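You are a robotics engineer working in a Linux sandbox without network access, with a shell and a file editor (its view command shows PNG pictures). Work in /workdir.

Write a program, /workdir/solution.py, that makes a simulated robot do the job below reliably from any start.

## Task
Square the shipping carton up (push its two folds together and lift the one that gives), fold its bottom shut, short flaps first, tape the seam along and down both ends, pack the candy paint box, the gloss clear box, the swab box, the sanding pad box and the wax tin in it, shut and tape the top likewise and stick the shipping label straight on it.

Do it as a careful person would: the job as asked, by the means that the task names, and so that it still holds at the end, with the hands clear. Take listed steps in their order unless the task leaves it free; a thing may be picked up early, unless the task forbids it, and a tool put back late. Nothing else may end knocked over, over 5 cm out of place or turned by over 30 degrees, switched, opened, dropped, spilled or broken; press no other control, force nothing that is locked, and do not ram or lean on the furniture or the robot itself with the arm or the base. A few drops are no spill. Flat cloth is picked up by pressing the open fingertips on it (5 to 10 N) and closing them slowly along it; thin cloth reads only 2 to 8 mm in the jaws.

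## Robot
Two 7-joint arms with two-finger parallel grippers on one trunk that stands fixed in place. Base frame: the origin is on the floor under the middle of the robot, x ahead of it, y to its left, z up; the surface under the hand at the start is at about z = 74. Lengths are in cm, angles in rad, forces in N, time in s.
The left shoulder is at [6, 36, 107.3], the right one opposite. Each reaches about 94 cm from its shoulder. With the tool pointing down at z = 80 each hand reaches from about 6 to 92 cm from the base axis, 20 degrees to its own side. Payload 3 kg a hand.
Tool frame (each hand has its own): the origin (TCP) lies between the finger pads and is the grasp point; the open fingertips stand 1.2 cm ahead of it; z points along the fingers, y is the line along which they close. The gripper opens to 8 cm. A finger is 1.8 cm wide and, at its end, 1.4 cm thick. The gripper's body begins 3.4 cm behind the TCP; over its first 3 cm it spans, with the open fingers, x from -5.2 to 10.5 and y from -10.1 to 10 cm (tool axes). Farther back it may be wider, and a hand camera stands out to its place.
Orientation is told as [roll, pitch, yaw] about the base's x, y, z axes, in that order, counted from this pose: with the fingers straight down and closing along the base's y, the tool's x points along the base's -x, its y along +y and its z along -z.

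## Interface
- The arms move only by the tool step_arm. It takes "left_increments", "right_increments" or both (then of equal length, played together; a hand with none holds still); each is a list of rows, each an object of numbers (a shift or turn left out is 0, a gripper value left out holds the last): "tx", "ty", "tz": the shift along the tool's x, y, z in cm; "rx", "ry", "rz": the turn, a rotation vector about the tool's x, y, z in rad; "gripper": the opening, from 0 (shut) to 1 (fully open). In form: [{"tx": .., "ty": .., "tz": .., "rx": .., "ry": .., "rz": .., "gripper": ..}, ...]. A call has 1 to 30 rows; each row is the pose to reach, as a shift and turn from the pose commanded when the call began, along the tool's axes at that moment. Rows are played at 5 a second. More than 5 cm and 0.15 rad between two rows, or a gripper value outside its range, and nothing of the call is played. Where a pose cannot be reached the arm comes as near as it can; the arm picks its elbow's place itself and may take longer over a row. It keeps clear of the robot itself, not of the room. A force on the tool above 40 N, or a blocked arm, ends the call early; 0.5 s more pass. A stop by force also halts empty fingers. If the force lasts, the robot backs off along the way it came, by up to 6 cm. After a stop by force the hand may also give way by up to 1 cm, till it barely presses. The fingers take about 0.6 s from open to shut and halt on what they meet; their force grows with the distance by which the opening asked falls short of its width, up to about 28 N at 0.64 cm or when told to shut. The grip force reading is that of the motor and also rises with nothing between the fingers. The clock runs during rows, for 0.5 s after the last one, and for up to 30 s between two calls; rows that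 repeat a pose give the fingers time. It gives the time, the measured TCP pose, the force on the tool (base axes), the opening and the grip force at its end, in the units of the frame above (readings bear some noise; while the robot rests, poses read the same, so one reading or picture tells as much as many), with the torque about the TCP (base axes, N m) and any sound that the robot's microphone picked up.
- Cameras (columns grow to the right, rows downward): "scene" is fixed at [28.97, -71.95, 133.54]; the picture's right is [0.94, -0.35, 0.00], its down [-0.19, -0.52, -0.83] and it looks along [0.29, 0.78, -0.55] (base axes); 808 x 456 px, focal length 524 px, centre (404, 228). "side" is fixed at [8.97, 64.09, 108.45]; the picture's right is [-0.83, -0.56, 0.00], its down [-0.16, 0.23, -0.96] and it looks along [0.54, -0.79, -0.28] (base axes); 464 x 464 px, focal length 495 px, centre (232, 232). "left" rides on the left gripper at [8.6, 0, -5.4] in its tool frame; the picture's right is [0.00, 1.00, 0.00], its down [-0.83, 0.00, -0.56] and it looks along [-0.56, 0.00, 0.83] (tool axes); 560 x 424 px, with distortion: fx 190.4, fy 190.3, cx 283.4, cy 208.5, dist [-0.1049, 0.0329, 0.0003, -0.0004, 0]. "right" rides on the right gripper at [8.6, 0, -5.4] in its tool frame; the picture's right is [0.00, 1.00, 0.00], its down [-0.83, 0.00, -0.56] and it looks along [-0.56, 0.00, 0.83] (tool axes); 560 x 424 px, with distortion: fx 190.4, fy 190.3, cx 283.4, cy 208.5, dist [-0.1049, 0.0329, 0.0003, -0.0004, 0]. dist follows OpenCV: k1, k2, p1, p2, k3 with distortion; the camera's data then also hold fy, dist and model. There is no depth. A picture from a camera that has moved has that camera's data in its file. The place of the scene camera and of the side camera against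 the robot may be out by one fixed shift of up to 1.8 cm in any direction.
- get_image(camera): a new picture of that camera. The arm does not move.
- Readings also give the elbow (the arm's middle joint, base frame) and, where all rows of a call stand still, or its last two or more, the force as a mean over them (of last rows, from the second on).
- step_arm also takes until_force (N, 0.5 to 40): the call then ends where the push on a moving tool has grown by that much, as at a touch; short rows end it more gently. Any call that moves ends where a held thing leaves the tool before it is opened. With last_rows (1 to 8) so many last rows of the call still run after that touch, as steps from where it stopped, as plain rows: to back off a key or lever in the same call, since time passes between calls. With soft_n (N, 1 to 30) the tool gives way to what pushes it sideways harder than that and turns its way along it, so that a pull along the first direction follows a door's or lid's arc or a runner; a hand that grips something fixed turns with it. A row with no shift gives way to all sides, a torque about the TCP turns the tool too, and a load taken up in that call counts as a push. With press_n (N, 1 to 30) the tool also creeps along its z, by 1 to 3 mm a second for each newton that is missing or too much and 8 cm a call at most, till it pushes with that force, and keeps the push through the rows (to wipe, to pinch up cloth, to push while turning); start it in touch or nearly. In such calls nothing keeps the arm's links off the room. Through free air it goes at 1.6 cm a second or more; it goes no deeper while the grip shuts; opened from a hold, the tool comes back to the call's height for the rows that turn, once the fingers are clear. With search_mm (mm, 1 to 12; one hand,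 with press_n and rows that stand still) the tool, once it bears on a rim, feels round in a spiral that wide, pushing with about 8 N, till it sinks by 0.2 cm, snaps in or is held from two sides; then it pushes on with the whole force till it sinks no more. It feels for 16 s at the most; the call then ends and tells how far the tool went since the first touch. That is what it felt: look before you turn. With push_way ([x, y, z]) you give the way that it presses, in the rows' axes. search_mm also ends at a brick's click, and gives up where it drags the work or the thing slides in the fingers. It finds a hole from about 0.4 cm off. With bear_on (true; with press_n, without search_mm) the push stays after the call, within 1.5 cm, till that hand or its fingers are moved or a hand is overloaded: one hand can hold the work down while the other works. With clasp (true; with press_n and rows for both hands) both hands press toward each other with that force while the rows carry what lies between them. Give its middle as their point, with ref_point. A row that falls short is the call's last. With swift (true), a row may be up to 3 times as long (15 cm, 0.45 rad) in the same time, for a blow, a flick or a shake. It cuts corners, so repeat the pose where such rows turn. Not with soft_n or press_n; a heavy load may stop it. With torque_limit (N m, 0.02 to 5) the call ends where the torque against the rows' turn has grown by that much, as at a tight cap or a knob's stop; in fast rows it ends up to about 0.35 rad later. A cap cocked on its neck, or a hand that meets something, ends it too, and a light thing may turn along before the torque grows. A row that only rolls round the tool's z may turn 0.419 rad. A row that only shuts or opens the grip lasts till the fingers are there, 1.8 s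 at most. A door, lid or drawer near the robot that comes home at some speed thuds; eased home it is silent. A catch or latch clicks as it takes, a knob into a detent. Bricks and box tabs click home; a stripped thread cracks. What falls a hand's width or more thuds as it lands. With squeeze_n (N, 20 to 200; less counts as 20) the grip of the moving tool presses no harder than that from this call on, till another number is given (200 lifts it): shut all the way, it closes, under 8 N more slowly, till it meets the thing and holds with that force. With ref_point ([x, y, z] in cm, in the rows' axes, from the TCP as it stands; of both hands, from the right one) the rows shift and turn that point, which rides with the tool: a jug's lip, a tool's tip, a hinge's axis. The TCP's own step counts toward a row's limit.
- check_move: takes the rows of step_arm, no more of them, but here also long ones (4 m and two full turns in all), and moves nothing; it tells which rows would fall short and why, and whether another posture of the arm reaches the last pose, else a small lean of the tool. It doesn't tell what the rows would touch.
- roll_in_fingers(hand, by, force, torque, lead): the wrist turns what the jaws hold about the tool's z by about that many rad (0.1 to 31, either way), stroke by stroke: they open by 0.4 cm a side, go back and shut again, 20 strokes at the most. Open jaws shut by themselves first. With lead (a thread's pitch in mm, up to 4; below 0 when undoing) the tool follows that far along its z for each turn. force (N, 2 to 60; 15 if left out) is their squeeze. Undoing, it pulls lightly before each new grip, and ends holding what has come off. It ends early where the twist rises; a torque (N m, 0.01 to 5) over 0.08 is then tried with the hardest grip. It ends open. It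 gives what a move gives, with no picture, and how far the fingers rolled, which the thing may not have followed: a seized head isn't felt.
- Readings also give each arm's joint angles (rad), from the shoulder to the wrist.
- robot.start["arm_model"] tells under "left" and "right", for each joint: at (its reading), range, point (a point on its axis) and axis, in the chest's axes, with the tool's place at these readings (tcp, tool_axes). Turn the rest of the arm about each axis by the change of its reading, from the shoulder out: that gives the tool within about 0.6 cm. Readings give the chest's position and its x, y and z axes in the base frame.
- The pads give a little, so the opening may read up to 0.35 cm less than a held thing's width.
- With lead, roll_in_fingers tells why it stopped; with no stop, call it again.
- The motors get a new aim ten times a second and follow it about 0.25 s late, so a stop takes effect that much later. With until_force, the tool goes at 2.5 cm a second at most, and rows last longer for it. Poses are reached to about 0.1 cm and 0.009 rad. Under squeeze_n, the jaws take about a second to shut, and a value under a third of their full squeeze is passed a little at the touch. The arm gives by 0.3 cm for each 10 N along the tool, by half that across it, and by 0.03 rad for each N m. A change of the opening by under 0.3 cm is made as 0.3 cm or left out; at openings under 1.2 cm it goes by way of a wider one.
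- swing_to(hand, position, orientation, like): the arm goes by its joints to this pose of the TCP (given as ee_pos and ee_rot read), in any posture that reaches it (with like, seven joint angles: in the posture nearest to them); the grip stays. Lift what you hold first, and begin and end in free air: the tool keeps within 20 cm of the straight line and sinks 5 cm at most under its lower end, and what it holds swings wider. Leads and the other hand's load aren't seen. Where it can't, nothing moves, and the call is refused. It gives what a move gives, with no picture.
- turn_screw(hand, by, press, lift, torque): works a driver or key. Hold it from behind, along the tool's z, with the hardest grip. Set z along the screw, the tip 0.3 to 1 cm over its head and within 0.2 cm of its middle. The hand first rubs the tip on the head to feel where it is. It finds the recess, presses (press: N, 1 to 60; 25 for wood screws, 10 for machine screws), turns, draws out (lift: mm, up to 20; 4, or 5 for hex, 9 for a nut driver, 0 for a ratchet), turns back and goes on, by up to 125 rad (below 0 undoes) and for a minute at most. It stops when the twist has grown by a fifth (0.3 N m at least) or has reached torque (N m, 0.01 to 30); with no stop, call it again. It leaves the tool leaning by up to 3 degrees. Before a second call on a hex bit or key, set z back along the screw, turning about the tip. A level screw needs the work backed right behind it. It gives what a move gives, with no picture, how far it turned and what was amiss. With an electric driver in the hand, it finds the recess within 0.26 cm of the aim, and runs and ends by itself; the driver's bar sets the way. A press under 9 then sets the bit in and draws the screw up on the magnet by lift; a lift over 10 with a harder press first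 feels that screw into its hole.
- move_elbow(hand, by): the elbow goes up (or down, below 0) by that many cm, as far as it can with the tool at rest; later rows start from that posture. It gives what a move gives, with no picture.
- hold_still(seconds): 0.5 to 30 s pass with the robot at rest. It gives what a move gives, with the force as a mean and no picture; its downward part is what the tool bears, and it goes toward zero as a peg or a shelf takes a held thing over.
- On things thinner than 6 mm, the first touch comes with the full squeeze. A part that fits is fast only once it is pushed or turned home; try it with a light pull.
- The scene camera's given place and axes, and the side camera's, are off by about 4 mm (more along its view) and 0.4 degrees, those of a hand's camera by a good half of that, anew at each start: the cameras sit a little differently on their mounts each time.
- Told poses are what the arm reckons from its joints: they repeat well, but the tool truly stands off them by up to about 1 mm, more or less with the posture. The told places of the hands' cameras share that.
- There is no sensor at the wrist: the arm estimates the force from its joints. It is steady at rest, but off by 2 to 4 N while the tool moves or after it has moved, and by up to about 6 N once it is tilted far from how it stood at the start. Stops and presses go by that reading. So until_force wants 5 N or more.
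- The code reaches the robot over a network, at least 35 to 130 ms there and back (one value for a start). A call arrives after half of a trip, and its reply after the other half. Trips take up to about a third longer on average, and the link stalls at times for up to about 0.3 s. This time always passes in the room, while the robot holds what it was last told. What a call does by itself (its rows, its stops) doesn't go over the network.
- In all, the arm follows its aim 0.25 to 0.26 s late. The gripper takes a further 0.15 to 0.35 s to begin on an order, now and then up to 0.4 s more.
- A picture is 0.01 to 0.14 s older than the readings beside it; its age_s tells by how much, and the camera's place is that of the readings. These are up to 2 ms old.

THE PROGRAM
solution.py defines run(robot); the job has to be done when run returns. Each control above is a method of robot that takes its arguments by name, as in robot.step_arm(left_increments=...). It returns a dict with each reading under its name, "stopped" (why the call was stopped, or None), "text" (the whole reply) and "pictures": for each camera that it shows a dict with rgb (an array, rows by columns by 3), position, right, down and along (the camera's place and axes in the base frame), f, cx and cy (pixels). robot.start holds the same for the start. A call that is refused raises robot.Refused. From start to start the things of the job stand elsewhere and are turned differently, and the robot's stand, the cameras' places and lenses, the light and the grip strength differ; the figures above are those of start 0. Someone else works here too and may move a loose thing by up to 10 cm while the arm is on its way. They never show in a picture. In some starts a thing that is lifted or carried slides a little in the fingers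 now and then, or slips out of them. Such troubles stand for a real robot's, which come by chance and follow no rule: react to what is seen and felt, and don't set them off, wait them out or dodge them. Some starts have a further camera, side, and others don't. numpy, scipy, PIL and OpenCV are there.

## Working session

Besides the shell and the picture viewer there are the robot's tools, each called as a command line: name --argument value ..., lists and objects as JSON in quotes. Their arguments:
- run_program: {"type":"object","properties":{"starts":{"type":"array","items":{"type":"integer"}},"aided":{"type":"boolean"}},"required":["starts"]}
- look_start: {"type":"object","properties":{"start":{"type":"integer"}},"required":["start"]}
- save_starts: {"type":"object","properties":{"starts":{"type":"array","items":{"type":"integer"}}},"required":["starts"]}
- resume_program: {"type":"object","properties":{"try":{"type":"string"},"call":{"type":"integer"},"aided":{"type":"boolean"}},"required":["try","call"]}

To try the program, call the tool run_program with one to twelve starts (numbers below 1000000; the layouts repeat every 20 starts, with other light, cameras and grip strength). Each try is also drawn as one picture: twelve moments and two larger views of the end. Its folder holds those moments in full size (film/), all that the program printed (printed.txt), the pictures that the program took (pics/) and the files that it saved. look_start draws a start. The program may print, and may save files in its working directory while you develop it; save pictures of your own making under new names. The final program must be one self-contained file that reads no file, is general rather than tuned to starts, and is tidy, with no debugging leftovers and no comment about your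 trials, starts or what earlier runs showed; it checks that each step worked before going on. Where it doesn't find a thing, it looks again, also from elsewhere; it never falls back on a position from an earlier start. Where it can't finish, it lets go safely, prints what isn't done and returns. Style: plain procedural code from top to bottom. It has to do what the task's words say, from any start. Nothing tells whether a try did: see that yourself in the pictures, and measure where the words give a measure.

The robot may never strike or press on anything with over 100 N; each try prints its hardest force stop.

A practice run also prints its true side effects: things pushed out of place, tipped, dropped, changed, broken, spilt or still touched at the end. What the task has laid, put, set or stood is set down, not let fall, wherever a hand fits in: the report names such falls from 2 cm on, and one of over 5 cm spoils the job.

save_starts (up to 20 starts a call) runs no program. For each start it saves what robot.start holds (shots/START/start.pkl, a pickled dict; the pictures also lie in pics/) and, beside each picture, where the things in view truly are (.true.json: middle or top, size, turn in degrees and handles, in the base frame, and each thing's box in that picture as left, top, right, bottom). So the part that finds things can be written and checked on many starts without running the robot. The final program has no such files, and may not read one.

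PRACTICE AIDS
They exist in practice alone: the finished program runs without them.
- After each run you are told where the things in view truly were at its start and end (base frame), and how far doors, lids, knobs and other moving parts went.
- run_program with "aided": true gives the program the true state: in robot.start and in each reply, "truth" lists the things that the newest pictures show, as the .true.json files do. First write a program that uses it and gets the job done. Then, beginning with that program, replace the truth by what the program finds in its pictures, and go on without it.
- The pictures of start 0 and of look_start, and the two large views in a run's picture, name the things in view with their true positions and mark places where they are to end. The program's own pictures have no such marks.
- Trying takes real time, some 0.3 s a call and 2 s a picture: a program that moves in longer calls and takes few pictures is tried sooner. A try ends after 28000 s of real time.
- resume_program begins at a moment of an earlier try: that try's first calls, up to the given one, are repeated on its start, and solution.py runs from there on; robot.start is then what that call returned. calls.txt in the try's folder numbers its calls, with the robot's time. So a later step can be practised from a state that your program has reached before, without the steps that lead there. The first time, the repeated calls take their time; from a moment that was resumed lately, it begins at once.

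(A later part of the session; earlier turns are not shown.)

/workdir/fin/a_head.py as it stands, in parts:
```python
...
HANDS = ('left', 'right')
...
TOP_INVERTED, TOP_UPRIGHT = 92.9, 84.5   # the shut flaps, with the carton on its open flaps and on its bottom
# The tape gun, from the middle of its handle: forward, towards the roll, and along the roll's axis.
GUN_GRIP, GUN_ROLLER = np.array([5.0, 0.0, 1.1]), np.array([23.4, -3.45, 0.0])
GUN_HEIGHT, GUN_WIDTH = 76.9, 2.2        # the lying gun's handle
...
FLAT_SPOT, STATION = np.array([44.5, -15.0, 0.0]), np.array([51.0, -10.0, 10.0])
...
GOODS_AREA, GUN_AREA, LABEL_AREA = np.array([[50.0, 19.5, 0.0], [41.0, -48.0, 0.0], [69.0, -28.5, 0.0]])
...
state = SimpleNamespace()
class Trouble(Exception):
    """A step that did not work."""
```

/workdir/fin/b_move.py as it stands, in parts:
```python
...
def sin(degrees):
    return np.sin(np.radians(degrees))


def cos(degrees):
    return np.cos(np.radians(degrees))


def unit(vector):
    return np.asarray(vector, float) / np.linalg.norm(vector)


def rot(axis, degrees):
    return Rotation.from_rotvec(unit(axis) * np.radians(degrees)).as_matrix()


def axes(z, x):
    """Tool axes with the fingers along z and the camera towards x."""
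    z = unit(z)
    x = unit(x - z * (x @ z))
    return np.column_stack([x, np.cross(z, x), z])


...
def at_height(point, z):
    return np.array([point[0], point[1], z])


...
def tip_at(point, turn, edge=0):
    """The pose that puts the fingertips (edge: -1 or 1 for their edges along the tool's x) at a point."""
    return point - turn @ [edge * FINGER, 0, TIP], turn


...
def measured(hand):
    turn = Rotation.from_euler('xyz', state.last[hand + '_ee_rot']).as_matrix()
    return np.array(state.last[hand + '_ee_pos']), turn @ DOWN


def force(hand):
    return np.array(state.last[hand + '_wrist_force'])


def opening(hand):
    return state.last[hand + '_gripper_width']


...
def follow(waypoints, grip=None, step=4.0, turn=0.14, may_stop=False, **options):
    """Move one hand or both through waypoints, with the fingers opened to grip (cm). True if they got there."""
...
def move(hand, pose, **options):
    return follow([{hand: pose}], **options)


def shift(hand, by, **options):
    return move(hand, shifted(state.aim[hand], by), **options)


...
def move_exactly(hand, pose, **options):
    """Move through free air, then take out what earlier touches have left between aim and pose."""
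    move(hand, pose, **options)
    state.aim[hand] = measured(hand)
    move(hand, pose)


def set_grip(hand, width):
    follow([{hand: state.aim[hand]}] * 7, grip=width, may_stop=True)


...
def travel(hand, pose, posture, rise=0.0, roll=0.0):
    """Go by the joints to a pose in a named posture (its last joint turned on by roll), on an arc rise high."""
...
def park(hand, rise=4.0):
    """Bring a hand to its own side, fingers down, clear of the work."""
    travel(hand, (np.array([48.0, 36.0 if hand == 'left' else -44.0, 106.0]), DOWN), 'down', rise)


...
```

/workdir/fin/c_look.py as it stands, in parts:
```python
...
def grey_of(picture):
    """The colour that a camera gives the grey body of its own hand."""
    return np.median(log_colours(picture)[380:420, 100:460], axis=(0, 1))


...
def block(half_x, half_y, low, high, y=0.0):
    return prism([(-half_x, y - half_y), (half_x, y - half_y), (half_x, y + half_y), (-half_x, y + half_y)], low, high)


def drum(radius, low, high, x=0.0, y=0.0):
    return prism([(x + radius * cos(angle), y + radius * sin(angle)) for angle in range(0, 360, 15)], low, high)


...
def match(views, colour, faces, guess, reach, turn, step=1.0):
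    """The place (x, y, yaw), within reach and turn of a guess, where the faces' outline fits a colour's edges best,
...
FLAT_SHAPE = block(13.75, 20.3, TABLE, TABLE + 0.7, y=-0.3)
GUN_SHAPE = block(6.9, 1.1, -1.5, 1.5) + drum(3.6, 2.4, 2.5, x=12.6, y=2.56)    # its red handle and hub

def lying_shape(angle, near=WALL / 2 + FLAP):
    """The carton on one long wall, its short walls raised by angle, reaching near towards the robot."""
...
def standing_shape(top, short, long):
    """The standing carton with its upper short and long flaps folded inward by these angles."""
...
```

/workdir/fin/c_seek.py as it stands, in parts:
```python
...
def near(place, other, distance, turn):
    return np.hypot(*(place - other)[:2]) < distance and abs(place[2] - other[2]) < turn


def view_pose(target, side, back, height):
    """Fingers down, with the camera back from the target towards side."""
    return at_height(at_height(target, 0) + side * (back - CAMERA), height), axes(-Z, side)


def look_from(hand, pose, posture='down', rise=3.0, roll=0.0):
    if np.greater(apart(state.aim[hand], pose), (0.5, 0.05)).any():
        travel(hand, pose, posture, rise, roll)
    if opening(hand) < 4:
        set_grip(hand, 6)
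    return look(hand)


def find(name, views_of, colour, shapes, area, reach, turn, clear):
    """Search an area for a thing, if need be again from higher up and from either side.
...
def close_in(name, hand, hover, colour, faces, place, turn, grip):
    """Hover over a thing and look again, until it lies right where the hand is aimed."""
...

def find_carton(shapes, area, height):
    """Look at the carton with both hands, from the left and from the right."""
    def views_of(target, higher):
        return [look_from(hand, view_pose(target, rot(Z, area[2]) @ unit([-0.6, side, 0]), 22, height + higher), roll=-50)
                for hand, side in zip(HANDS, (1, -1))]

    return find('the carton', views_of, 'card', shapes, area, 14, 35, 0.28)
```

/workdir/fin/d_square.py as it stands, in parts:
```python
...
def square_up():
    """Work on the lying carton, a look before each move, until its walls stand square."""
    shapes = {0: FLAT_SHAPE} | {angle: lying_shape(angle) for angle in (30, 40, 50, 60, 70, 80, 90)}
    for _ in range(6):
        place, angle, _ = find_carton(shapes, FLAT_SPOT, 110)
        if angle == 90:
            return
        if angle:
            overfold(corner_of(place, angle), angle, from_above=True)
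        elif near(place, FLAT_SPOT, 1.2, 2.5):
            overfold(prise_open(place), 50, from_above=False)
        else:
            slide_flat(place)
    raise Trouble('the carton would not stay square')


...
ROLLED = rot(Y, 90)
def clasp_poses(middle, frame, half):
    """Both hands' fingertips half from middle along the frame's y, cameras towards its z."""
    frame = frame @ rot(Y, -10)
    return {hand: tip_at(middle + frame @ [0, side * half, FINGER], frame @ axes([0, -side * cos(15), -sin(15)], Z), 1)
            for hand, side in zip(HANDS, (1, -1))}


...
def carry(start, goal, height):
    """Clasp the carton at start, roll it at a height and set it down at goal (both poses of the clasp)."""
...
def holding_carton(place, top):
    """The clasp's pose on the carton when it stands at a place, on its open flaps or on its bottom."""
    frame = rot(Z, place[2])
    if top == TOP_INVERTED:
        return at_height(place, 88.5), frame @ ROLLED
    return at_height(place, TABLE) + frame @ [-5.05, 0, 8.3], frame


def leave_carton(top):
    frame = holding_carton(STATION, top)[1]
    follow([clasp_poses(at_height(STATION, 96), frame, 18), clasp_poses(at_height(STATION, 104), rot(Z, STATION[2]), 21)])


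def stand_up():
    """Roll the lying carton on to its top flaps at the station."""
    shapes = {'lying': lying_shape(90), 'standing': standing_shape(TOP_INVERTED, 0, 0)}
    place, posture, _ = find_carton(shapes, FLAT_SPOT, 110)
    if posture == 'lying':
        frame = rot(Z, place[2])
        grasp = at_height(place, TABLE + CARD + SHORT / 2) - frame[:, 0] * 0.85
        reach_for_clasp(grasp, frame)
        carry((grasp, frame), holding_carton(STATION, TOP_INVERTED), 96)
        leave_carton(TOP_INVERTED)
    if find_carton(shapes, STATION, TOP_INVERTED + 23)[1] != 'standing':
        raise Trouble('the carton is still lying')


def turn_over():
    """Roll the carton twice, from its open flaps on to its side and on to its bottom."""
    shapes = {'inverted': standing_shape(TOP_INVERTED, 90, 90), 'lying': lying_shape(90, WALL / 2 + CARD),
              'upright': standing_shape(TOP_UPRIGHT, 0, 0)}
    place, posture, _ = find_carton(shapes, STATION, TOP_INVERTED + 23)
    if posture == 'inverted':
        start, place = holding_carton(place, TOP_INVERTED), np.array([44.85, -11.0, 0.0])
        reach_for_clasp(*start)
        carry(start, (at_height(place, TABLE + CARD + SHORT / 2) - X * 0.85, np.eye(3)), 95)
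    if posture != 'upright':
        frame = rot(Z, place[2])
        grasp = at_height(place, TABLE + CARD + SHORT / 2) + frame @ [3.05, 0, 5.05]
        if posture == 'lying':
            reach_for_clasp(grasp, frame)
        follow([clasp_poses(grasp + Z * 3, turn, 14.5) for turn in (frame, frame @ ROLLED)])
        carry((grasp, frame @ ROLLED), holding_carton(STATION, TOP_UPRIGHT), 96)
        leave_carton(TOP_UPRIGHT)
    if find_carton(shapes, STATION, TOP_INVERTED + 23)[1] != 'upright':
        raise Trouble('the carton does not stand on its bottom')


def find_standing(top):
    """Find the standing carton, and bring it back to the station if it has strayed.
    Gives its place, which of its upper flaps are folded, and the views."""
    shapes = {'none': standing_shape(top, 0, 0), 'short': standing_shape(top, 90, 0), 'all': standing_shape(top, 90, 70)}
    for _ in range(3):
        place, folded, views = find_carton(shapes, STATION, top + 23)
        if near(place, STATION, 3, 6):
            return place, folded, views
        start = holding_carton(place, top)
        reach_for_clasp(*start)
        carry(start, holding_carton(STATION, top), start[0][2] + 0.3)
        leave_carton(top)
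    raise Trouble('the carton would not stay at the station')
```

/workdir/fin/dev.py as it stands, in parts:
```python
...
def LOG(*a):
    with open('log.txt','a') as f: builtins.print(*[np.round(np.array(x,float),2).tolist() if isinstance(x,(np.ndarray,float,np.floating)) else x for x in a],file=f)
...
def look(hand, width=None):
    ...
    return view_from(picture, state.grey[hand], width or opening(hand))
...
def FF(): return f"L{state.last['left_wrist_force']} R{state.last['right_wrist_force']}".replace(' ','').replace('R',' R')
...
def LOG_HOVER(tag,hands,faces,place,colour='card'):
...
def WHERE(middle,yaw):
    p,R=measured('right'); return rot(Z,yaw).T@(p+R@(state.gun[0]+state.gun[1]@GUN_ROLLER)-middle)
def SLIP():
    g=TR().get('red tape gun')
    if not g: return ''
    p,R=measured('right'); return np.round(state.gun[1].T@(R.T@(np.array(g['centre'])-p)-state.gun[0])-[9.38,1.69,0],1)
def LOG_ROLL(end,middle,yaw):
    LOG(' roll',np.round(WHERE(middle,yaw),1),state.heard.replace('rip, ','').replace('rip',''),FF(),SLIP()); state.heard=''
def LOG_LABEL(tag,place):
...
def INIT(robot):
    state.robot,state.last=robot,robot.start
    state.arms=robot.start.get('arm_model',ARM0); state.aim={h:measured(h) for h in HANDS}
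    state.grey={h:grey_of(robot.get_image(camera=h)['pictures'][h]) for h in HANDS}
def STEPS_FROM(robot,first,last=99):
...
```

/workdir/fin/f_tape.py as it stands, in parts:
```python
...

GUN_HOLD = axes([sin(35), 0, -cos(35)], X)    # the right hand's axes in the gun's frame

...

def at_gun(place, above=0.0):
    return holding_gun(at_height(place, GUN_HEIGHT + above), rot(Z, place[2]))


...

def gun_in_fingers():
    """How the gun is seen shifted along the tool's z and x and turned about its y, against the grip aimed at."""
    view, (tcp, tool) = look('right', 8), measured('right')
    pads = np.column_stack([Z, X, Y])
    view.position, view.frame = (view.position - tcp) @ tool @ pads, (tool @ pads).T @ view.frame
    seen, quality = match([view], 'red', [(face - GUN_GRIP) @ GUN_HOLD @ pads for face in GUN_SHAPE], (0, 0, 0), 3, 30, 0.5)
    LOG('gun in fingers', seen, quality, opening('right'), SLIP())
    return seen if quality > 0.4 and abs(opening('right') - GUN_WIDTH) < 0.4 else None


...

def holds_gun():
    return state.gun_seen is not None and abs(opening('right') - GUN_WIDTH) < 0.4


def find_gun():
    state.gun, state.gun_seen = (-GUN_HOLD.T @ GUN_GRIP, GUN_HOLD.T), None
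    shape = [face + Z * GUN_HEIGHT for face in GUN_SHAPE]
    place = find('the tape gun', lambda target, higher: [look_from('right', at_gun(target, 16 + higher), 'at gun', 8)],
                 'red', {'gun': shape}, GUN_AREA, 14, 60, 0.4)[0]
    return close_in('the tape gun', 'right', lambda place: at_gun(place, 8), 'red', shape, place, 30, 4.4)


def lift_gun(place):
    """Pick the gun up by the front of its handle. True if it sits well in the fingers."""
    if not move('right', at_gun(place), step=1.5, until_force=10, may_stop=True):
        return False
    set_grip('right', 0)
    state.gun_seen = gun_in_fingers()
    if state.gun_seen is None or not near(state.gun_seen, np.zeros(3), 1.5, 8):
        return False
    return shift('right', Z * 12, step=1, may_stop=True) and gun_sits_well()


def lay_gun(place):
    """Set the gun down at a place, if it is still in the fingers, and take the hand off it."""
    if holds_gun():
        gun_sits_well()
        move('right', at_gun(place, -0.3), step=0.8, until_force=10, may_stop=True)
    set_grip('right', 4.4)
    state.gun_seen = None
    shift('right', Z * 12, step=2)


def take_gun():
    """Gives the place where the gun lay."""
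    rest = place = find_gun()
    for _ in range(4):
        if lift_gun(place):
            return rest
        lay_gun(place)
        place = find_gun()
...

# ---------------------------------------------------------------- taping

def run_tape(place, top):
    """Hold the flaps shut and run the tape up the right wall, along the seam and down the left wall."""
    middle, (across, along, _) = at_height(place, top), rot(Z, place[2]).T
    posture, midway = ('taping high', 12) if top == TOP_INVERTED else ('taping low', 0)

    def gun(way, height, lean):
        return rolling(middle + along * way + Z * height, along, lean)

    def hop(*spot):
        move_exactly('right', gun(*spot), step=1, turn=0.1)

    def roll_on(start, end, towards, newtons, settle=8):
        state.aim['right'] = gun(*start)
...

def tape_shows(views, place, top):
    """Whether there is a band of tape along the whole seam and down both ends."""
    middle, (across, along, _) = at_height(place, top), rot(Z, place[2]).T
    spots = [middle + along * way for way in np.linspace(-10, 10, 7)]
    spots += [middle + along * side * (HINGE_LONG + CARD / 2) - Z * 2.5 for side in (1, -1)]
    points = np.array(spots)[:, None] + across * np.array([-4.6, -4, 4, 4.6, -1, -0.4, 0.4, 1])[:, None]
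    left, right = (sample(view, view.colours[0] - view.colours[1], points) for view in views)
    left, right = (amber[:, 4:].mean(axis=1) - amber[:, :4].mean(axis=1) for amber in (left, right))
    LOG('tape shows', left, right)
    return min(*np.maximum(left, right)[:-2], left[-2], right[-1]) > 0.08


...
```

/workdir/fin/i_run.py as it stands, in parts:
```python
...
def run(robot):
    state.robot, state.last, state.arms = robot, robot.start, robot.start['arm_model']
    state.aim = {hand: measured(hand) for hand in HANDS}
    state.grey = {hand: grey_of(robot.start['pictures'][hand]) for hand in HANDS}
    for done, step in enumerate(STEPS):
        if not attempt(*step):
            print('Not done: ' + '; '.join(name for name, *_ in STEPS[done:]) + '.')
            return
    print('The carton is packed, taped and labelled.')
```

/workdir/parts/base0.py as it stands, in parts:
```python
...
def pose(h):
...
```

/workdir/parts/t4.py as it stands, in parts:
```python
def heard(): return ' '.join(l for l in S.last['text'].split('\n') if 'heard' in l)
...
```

```bash
cd /workdir; cat > tmp/sub.py <<'E'
def sub(f,a,b):
    f='/workdir/fin/'+f; s=open(f).read(); assert s.count(a)==1,(f,s.count(a),a); open(f,'w').write(s.replace(a,b))
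def cut(f,a,z,b):
    f='/workdir/fin/'+f; s=open(f).read(); i=s.index(a); j=s.index(z,i) if z else len(s); open(f,'w').write(s[:i]+b+s[j:])
E
python3 - <<'E'
exec(open('/workdir/tmp/sub.py').read())
sub('a_head.py',"np.array([5.0, 0.0, 1.1])","np.array([5.0, 0.0, 0.8])")
sub('c_look.py',"GUN_SHAPE = block(6.9, 1.1, -1.5, 1.5) + drum(3.6, 2.4, 2.5, x=12.6, y=2.56)    # its red handle and hub","GUN_HANDLE, GUN_HUB = block(6.9, GUN_WIDTH / 2, -1.5, 1.5), drum(3.6, 2.4, 2.5, x=12.6, y=2.56)")
cut('f_tape.py',"GUN_HOLD = ","def at_gun",'''GUN_HOLD = axes([sin(31), 0, -cos(31)], X)    # the right hand's axes in the gun's frame


def holding_gun(origin, frame):
    """The right hand's pose that puts the gun at this pose."""
    return origin + frame @ GUN_GRIP, frame @ GUN_HOLD


''')
cut('f_tape.py',"def gun_in_fingers","# ---------------------------------------------------------------- taping",'''def holds_gun():
    return abs(opening('right') - GUN_WIDTH) < 0.4


def hub_in_fingers():
    """How far the hub of the held gun is seen from where it belongs, along the tool's z and x."""
    view, (tcp, tool) = look('right', 8), measured('right')
    pads = np.column_stack([Z, X, Y])
    view.position, view.frame = (view.position - tcp) @ tool @ pads, (tool @ pads).T @ view.frame
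    seen, quality = match([view], 'red', [(face - GUN_GRIP) @ GUN_HOLD @ pads for face in GUN_HUB], (0, 0, 0), 4, 0, 0.5)
    LOG('hub', seen[:2], quality, opening('right'), SLIP())
    return seen if quality > 0.4 else np.full(3, np.inf)


def gun_sits_well():
    return holds_gun() and near(hub_in_fingers(), state.hub, 0.7, 1)


def find_gun():
    shape = [face + Z * GUN_HEIGHT for face in GUN_HANDLE + GUN_HUB]
    place = find('the tape gun', lambda target, higher: [look_from('right', at_gun(target, 16 + higher), 'at gun', 8)],
                 'red', {'gun': shape}, GUN_AREA, 14, 60, 0.4)[0]
    return close_in('the tape gun', 'right', lambda place: at_gun(place, 8), 'red', shape, place, 30, 4.4)


def lift_gun(place):
    """Pick the gun up by the front of its handle. True if it sits well in the fingers."""
    if not move('right', at_gun(place), step=1.5, until_force=10, may_stop=True):
        return False
    set_grip('right', 0)
    state.hub = hub_in_fingers()
    return near(state.hub, np.zeros(3), 1.5, 1) and shift('right', Z * 12, step=1, may_stop=True) and gun_sits_well()


def lay_gun(place):
    """Set the gun down at a place, if it is still in the fingers, and take the hand off it."""
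    if holds_gun():
        move('right', at_gun(place, -0.3), step=0.8, until_force=12, may_stop=True)
    set_grip('right', 4.4)
    shift('right', Z * 12, step=2)


def take_gun():
    """Gives the place where the gun lay."""
    rest = place = find_gun()
    for _ in range(4):
        if lift_gun(place):
            return rest
        lay_gun(place)
        place = find_gun()
    raise Trouble('the tape gun could not be held')


def put_gun_back(rest):
    for tries_left in 2, 1, 0:
        travel('right', at_gun(rest, 14), 'at gun', rise=8)
        lay_gun(rest)
        if near(find_gun(), rest, 2.5, 15) or not tries_left:
            break
        take_gun()
    shift('right', Z * 6)
    park('right', 8)


''')
cut('f_tape.py',"    def hop(*spot):","def tape_shows",'''    def hop(*spots):
        for spot in spots:
            move_exactly('right', gun(*spot), step=1, turn=0.1)

    def pressing(towards, newtons):
        """What press_n has to ask for, the gun being clear, so that the roller presses with so many newtons."""
        return {'towards': towards, 'press': max(1.0, newtons - force('right') @ towards)}

    def roll_on(start, end, towards, press, settle=0):
        state.aim['right'] = gun(*start)
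        count = int(max(np.hypot(*np.subtract(end, start)[:2]) / 0.7, abs(end[2] - start[2]) / 3.5)) + 1
        spots = [start] * settle + list(np.linspace(start, end, count + 1)[1:])
        follow([{'right': gun(*spot)} for spot in spots], press_n=float(press),
               push_way=(gun(*np.mean([start, end], axis=0))[1].T @ towards).tolist())
        LOG_ROLL(end, middle, place[2], press)

    travel('right', gun(-19, 3, 42), posture, rise=8)
    holding = axes(-Z * cos(23) - along * sin(23), along)
    travel('left', tip_at(middle + along * 9.5 + Z * 14, holding), 'on flaps')
    LOG_HOVER('tape', ['left'], standing_shape(top, 90, 48), place)
    if not gun_sits_well():
        raise Trouble('the tape gun slid in the fingers')
    move('left', tip_at(middle + along * 9.5 + Z * 7, holding), grip=5.6)
    move('left', tip_at(middle + along * 9.5 - Z * 0.3, holding), step=1)

    move('right', gun(-15.5, -3.6, 45))
    hop((-14.3, -3.6, 45))
    roll_on((-14.3, -3.6, 45), (-14.3, -0.5, 45), **pressing(along, 6), settle=12)
    hop((-14.6, 0, 45), (-13.4, 1.8, 30), (-11.4, 1.9, 17))
    down = pressing(-Z, 9)
    roll_on((-11.4, 1.9, 17), (-3, 1.9, 8), **down, settle=8)
    shift('left', Z * 1.5, step=0.5)
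    shift('left', along * 3 + Z * 8)
    move('left', (np.array([62.0, 42.0, 112.0]), holding))
    spots = np.linspace((-3, 1.9, 8), (11.3, 1.9, -45), 5)
    for start, end in zip(spots, spots[1:]):
        roll_on(start, end, **down)
    hop((11.5, 2.6, -45), (14.1, 1.6, -60), (14.4, -0.9, -72))

    holding, corner = axes(-Z - across / 2, across), middle + along * 9 + across * 6
    travel('left', tip_at(corner + across * 10 + along * 6 + Z * 8, holding), 'over gun')
    move('left', tip_at(corner + Z * 2, holding), grip=0)
    move('left', tip_at(corner - Z * 0.5, holding), step=0.5)
    roll_on((14.4, -0.9, -72), (14.4, -4.6, -72), **pressing(-along, 7), settle=10)
    hop((14.8, -4.6, -72), (14.6, -4.6, -36))
    roll_on((14.6, -4.6, -36), (14.6, -4.65, -36), **pressing(-along, 5), settle=10)    # the blade cuts the tape
    hop((15.2, -4.6, -40))
    shift('left', Z * 3)
    shift('left', across * 10 + along * 6 + Z * 6)
    park('left')
    move('right', gun(16, 8, -40))
    travel('right', gun(-19, 7, 40), posture, rise=5)


''')
sub('f_tape.py',"    posture, midway = ('taping high', 12) if top == TOP_INVERTED else ('taping low', 0)\n","    posture = 'taping high' if top == TOP_INVERTED else 'taping low'\n")
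# bias from the clasp
cut('c_seek.py',"def find_carton",None,'''def find_carton(shapes, area):
    """Look at the carton with both hands, from the left and from the right."""
    def views_of(target, higher):
        return [look_from(hand, view_pose(target, rot(Z, area[2]) @ unit([-0.6, side, 0]), 22, 113 + higher), roll=-50)
                for hand, side in zip(HANDS, (1, -1))]

    place, shape, views = find('the carton', views_of, 'card', shapes, area, 14, 35, 0.28)
    return place + state.bias, shape, views


''')
s=open('/workdir/fin/d_square.py').read()
s=s.replace(", FLAT_SPOT, 110)",", FLAT_SPOT)").replace(", STATION, TOP_INVERTED + 23)",", STATION)").replace(", STATION, top + 23)",", STATION)")
open('/workdir/fin/d_square.py','w').write(s)
cut('d_square.py',"def leave_carton","def stand_up",'''def carry_to_station(start, top, height):
    """Carry the carton to the station. The clasp sets it there more exactly than the cameras see it,
    so what they see next tells by how much they are off."""
    goal = holding_carton(STATION, top)
    carry(start, goal, height)
    follow([clasp_poses(at_height(STATION, 96), goal[1], 18), clasp_poses(at_height(STATION, 104), rot(Z, STATION[2]), 21)])
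    shapes = {long: standing_shape(top, short, long) for short, long in ((0, 0), (90, 70))}
    place = find_carton(shapes | {'lying': lying_shape(90)}, STATION)[0]
    if near(place, STATION, 1.2, 2.5):
        state.bias = state.bias + 0.8 * (STATION - place)
    LOG('bias', state.bias)


''')
sub('d_square.py',"""        carry((grasp, frame), holding_carton(STATION, TOP_INVERTED), 96)
        leave_carton(TOP_INVERTED)
""","""        carry_to_station((grasp, frame), TOP_INVERTED, 96)
""")
sub('d_square.py',"""        carry((grasp, frame @ ROLLED), holding_carton(STATION, TOP_UPRIGHT), 96)
        leave_carton(TOP_UPRIGHT)
""","""        carry_to_station((grasp, frame @ ROLLED), TOP_UPRIGHT, 96)
""")
sub('d_square.py',"""        carry(start, holding_carton(STATION, top), start[0][2] + 0.3)
        leave_carton(top)
""","""        carry_to_station(start, top, start[0][2] + 0.3)
""")
sub('i_run.py',"    for done, step in","    state.bias = np.zeros(3)\n    for done, step in")
sub('dev.py',"    state.grey={h:grey_of(robot.get_image","    state.bias=np.zeros(3)\n    state.grey={h:grey_of(robot.get_image")
sub('dev.py',"rot(Z,yaw).T@(p+R@(state.gun[0]+state.gun[1]@GUN_ROLLER)-middle)","rot(Z,yaw).T@(p+R@GUN_HOLD.T@(GUN_ROLLER-GUN_GRIP)-middle)")
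sub('dev.py',"np.round(state.gun[1].T@(R.T@(np.array(g['centre'])-p)-state.gun[0])-[9.38,1.69,0],1)","np.round(GUN_HOLD@R.T@(np.array(g['centre'])-p)+GUN_GRIP-[9.38,1.69,0],1)")
sub('dev.py',"def LOG_ROLL(end,middle,yaw):\n    LOG(' roll',np.round(WHERE(middle,yaw),1),state.heard.replace('rip, ','').replace('rip',''),FF(),SLIP()); state.heard=''","def LOG_ROLL(end,middle,yaw,press):\n    LOG(' roll',np.round(WHERE(middle,yaw),1),round(press,1),np.round(rot(Z,yaw).T@force('right'),0),state.heard.replace('rip, ','').replace('rip',''),SLIP(),MARGIN('right')); state.heard=''\ndef MARGIN(h):\n    lo,hi=np.transpose(state.arms[h]['range']); q=np.array(state.last[h+'_joint angles']); m=np.minimum(q-lo,hi-q); return f'q{m.argmin()+1}:{m.min():.2f}'")
E
cat > logs.sh <<'E'
#!/bin/bash
cd /workdir; for d in $(ls -d runs/* | sort -V | tail -${1:-1}); do echo "== $d"; sed 's/, /,/g' $d/log.txt | grep -Ev "${X:-^$}" | cut -c1-${W:-200}; grep -v '^$' $d/printed.txt | tail -${P:-2} | cut -c1-200; done
E
./mk2.sh
```

```text
(no output)
```

run_program --starts '[3]' --aided true

```text
start 3: the program ran to its end; ended at 600 s after 345 calls; force stops 0; side effects: none; picture: runs/058_start3/film.png
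truly, at the start (base frame, cm): shipping carton middle [46.2, -11.1, 74.2], turned -90.0 degrees; candy paint box middle [38.7, 23.3, 76.7], turned 7.0 degrees; shipping carton inside top [41.8, -11.1, 82.8], turned -90.0 degrees; gloss clear box middle [54.6, 25.3, 76.7], turned 7.0 degrees; swab box middle [38.5, 13.2, 75.9], turned 7.0 degrees; sanding pad box middle [49.7, 14.6, 76.3], turned 7.0 degrees; wax tin middle [60.0, 15.9, 76.1], turned -83.0 degrees; shipping label middle [67.9, -29.1, 81.5], turned -97.0 degrees; shipping carton back wall middle [46.4, -28.1, 75.2], turned to 178.0 degrees (shut 90.0, open 0.0); goods board middle [48.3, 19.0, 74.4], turned -83.0 degrees; shipping carton back top flap middle [55.7, -28.0, 75.2], turned to 0.0 degrees (shut 90.0, open 0.0); shipping carton left wall middle [46.2, -7.6, 74.9], turned to 2.0 degrees (shut 90.0, open 0.0); shipping carton front top flap middle [55.6, -11.0, 74.2], turned to 0.0 degrees (shut 90.0, open 0.0); shipping carton left top flap middle [55.2, -7.5, 74.9], turned to 0.0 degrees (shut 90.0, open 0.0); shipping carton right wall middle [46.4, -31.6, 74.5], turned to 2.0 degrees (shut 90.0, open 0.0); shipping carton back bottom flap middle [37.0, -28.1, 75.2], turned to 0.0 degrees (shut 90.0, open 0.0)
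truly, at the end (base frame, cm): shipping carton middle [42.5, -11.6, 87.6], turned -79.0 degrees; candy paint box middle [38.7, 23.3, 76.7], turned 7.0 degrees; gloss clear box middle [54.6, 25.3, 76.7], turned 7.0 degrees; swab box middle [38.5, 13.2, 75.9], turned 7.0 degrees; sanding pad box middle [49.7, 14.6, 76.3], turned 7.0 degrees; wax tin middle [60.0, 15.9, 76.1], turned -83.0 degrees; shipping label middle [67.9, -29.1, 81.5], turned -97.0 degrees; shipping carton right wall middle [53.3, -22.1, 87.6], turned to 89.2 degrees (shut 90.0, open 0.0); shipping carton right bottom flap middle [52.5, -17.9, 92.4], turned to 88.4 degrees (shut 90.0, open 0.0); red tape gun middle [50.9, -47.0, 76.9], turned 4.0 degrees; shipping carton front bottom flap middle [45.7, -11.0, 95.6], turned to 48.4 degrees (shut 90.0, open 0.0); shipping carton back bottom flap middle [56.4, -9.2, 95.6], turned to 48.6 degrees (shut 90.0, open 0.0); shipping carton right top flap middle [53.3, -22.1, 78.7], turned to -0.0 degrees (shut 90.0, open 0.0); goods board middle [48.3, 19.0, 74.4], turned -83.0 degrees; shipping carton left wall middle [48.8, 1.9, 87.6], turned to 89.2 degrees (shut 90.0, open 0.0); label feeder middle [70.5, -29.4, 77.7], turned -97.0 degrees
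truly, parts that move: shipping carton back wall turns from 90 (shut) to 0 (open) degrees: 178 at the start, 45 to 178 on the way, 90.8 at the end; shipping carton back top flap turns from 90 (shut) to 0 (open) degrees: 0 at the start, 0 to 0.4 on the way, 0.3 at the end; shipping carton left wall turns from 90 (shut) to 0 (open) degrees: 2 at the start, 2 to 135 on the way, 89.2 at the end; shipping carton front top flap turns from 90 (shut) to 0 (open) degrees: 0 at the start, 0 to 0.9 on the way, 0.7 at the end; shipping carton left top flap turns from 90 (shut) to 0 (open) degrees: 0 at the start, 0 to 0 on the way, 0 at the end; shipping carton right wall turns from 90 (shut) to 0 (open) degrees: 2 at the start, 2 to 135 on the way, 89.2 at the end; shipping carton back bottom flap turns from 90 (shut) to 0 (open) degrees: 0 at the start, 0 to 83.7 on the way, 48.6 at the end; shipping carton front bottom flap turns from 90 (shut) to 0 (open) degrees: 0 at the start, 0 to 83.5 on the way, 48.4 at the end
Trouble while trying to tape the bottom: a move ended early: out of reach
Trouble while trying to tape the bottom: a move ended early: out of reach
Trouble while trying to tape the bottom: a move ended early: out of reach
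Trouble while trying to tape the bottom: a move ended early: out of reach
Not done: tape the bottom; turn the carton over; pack the candy paint box; pack the gloss clear box; pack the swab box; pack the sanding pad box; pack the wax tin; fold the top shut; tape the top; stick the label on.
```

```bash
cd /workdir; W=200 ./logs.sh 1
```

```text
== runs/058_start3
## square the carton up 0.0 call  
 v2 the carton 0 [46.2,-19.2,0.7] q .44 .29 .24 .25 .24 .22 .22 .25 err [0.0,0.4,0.7] [2.0] bB=0 bT=0 fB=0 lB=0 rB=-0
 v4 hover slide [0.4,0.0,0.1] 0.08 [0.4,0.0,0.1] 0.08
 v6 the carton 0 [44.8,-15.1,0.2] q .45 .26 .24 .27 .21 .21 .23 .24 err [-0.1,0.5,0.2] [2.0] bB=0 fB=0 lB=0 lT=0 rB=-0
 v8 hover prise [-0.5,-0.3,-0.3] 0.16 [-0.5,-0.3,-0.3] 0.16
pinch 29.6 1.03 L[-0.7,29.3,5.9] R[-0.7,-29.2,-0.6]
 v10 the carton 90 [44.8,-17.0,-0.3] q .17 .19 .21 .19 .22 .26 .32 .43 err [-0.1,0.1,-0.1] [90.3] bB=0 bT=0 lB=0 lT=0 rB=-0
## stand it on its top flaps 122.8 call  
 v12 the carton lying [44.8,-17.0,-0.5] q .43 .33 err [-0.1,0.1,-0.3] [90.3] bB=0 bT=0 lB=0 lT=0 rB=-0
clasp 11.95 8.26
down L[1.6,8.2,0.3] R[0.8,-6.5,5.0]
 v14 the carton 0 [51.0,-10.2,9.5] q .43 .27 .24 err [-0.0,-0.3,-0.9] [85.0] bB=0 fB=0 lB=0 rB=-0 rT=-0
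bias [0.02,0.12,0.38]
 v16 the carton standing [51.0,-10.2,9.6] q .24 .42 err [0.0,-0.3,-0.7] [85.0] bB=0 fB=0 lB=0 rB=-0 rT=-0
## fold the bottom shut 178.4 call  
 v18 the carton none [51.0,-10.2,9.6] q .42 .38 .27 err [0.0,-0.3,-0.7] [85.0] bB=0 fB=0 lB=0 rB=-0 rT=-0
 v20 hover short [0.1,-0.6,0.7] 0.37 [0.1,-0.6,0.7] 0.37
short L[0.2,-3.9,2.6] R[-0.5,4.0,6.1]
 v22 the carton short [51.0,-9.8,9.5] q .40 .47 .31 err [-0.0,0.2,-0.9] [88.7] bB=0 fB=0 lB=88 lT=0 rB=88
long L[-5.7,-2.1,5.7] R[6.1,1.0,10.0]
 v24 the carton all [51.0,-10.0,10.2] q .29 .32 .41 err [-0.1,0.1,-0.4] [89.2] bB=49 fB=48 lB=88 lT=0 rB=88
## tape the bottom 256.1 call  
 v26 the carton all [51.0,-10.0,10.1] q .29 .31 .40 err [-0.1,0.1,-0.5] [89.2] bB=49 fB=48 lB=88 lT=0 rB=88
!! hop refused right at gun
 v27 the tape gun gun [41.7,-49.8,4.2] q .72 err [0.2,0.2,0.2]
 v28 the tape gun near [41.5,-49.8,3.9] q .82 err [0.0,0.2,-0.1]
hub [-0.34,0.28] 0.9 2.2 [-0.1,0.0,-0.0]
hub [-0.38,0.31] 0.81 2.2 [-0.1,0.1,-0.0]
!! hop refused right taping high
!! hop refused right taping high
!! hop refused right taping high
!! hop refused right taping high
!! swing refused right taping high (np.float64(21.04918782910018),2.7150930908267608)
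!! None ['right hand out of reach,approached as far as the arm can: row 20 (row 20: joint 5,7 at its end (1 is at the shoulder); short by 1.0 cm and 0.157 rad)']
 v31 the tape gun gun [41.7,-49.7,4.0] q .72 err [0.2,0.2,0.0]
 v32 the tape gun near [41.5,-49.8,3.8] q .83 err [0.0,0.1,-0.2]
EXC follow:raise Trouble('a move ended early: ' + (stop or 'o < move:return follow([{hand: pose}],**options) < travel:move(hand,pose) < run_tape:travel('right',gun(-19,3,42),posture,rise=8) Trouble('a
    335.7 left [48.02,35.96,106.02] [0.02,-0.37,-0.02,2.49,-0.01,1.02,0.01] w8.0 right [48.06,-43.98,105.95] [-0.04,-0.35,-0.14,2.47,-0.06,1.02,-0.14] w4.41 L[0.3,1.0,-0.7] R[0.0,-0.2,1.4] 
## tape the bottom 339.2 call  
 v34 the carton all [51.0,-10.0,10.2] q .31 .34 .43 err [-0.0,0.1,-0.4] [89.2] bB=49 fB=48 lB=88 lT=0 rB=88
!! hop refused right at gun
 v35 the tape gun gun [41.6,-49.8,3.9] q .72 err [0.1,0.1,-0.1]
 v36 the tape gun near [41.6,-49.8,3.7] q .83 err [0.1,0.1,-0.3]
hub [-0.34,0.25] 0.92 2.2 [-0.2,0.0,0.0]
hub [-0.34,0.28] 0.9 2.2 [-0.1,0.0,0.0]
!! hop refused right taping high
!! hop refused right taping high
!! hop refused right taping high
!! hop refused right taping high
!! swing refused right taping high (np.float64(21.19405346612211),2.7158925678840617)
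!! None ['right hand out of reach,approached as far as the arm can: row 20 (row 20: joint 5,7 at its end (1 is at the shoulder); short by 1.0 cm and 0.157 rad)']
 v39 the tape gun gun [41.8,-49.7,4.0] q .73 err [0.2,0.1,0.0]
 v40 the tape gun near [41.7,-49.8,3.7] q .82 err [0.1,0.0,-0.3]
EXC follow:raise Trouble('a move ended early: ' + (stop or 'o < move:return follow([{hand: pose}],**options) < travel:move(hand,pose) < run_tape:travel('right',gun(-19,3,42),posture,rise=8) Trouble('a
    421.3 left [48.03,36.04,106.0] [0.02,-0.37,-0.01,2.49,-0.01,1.02,0.0] w8.0 right [48.01,-44.02,105.96] [-0.04,-0.35,-0.14,2.47,-0.06,1.02,-0.14] w4.41 L[2.0,1.4,-0.1] R[-1.1,0.7,0.7] 
## tape the bottom 424.8 call  
 v42 the carton all [51.0,-10.0,10.2] q .31 .34 .43 err [-0.0,0.1,-0.4] [89.2] bB=49 fB=48 lB=88 lT=0 rB=88
!! hop refused right at gun
 v43 the tape gun gun [41.8,-49.6,4.0] q .73 err [0.2,0.2,0.0]
 v44 the tape gun near [41.7,-49.8,3.9] q .83 err [0.1,-0.0,-0.1]
hub [-0.34,0.34] 0.89 2.2 [-0.0,0.1,0.0]
hub [-0.38,0.31] 0.79 2.2 [-0.1,0.1,-0.0]
!! hop refused right taping high
!! hop refused right taping high
!! hop refused right taping high
!! hop refused right taping high
!! swing refused right taping high (np.float64(21.09433320464515),2.7106870023461807)
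!! None ['right hand out of reach,approached as far as the arm can: row 20 (row 20: joint 5,7 at its end (1 is at the shoulder); short by 1.0 cm and 0.157 rad)']
!! swing refused right at gun (np.float64(16.21059960682125),0.9443680399070813)
 v47 the tape gun gun [41.9,-49.6,4.4] q .73 err [0.2,0.2,0.4]
 v48 the tape gun near [41.8,-49.7,4.1] q .80 err [0.1,0.1,0.1]
EXC follow:raise Trouble('a move ended early: ' + (stop or 'o < move:return follow([{hand: pose}],**options) < travel:move(hand,pose) < run_tape:travel('right',gun(-19,3,42),posture,rise=8) Trouble('a
    506.4 left [48.01,35.99,105.96] [0.01,-0.37,-0.01,2.5,-0.0,1.02,-0.0] w8.0 right [47.99,-43.94,105.95] [-0.04,-0.35,-0.14,2.47,-0.06,1.02,-0.14] w4.41 L[-0.2,0.2,-0.4] R[-2.2,1.1,0.9] 
## tape the bottom 509.9 call  
 v50 the carton all [51.0,-10.0,10.4] q .31 .34 .43 err [-0.0,0.1,-0.3] [89.2] bB=49 fB=48 lB=88 lT=0 rB=88
!! hop refused right at gun
 v51 the tape gun gun [41.9,-49.5,4.5] q .73 err [0.2,0.3,0.5]
 v52 the tape gun near [41.8,-49.6,4.4] q .80 err [0.1,0.2,0.4]
hub [-0.31,0.22] 0.87 2.2 [-0.2,-0.0,-0.1]
hub [-0.41,0.22] 0.79 2.2 [-0.2,0.1,-0.0]
!! hop refused right taping high
!! hop refused right taping high
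!! hop refused right taping high
!! hop refused right taping high
!! swing refused right taping high (np.float64(20.93236063137821),2.7127821031369743)
!! None ['right hand out of reach,approached as far as the arm can: row 20 (row 20: joint 5,7 at its end (1 is at the shoulder); short by 1.0 cm and 0.157 rad)']
!! swing refused right at gun (np.float64(16.205932337318696),0.946170970059108)
!! stopped in row 18 (right hand): the force on the tool changed by as much as was asked; the commanded pose now lies on the row's line,as far along as the tool got []
 v55 the tape gun gun [42.0,-49.2,4.8] q .73 err [0.3,0.3,0.8]
 v56 the tape gun near [41.8,-49.3,4.5] q .82 err [0.1,0.2,0.5]
EXC follow:raise Trouble('a move ended early: ' + (stop or 'o < move:return follow([{hand: pose}],**options) < travel:move(hand,pose) < run_tape:travel('right',gun(-19,3,42),posture,rise=8) Trouble('a
    596.3 left [48.0,36.0,105.97] [0.01,-0.37,-0.01,2.49,-0.0,1.02,0.0] w8.0 right [48.02,-43.91,105.93] [-0.04,-0.35,-0.14,2.47,-0.06,1.02,-0.14] w4.41 L[-0.4,0.0,-1.1] R[-0.5,-0.2,1.0] 
## end 599.8
Trouble while trying to tape the bottom: a move ended early: out of reach
Not done: tape the bottom; turn the carton over; pack the candy paint box; pack the gloss clear box; pack the swab box; pack the sanding pad box; pack the wax tin; fold the top shut; tape the top; sti
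```

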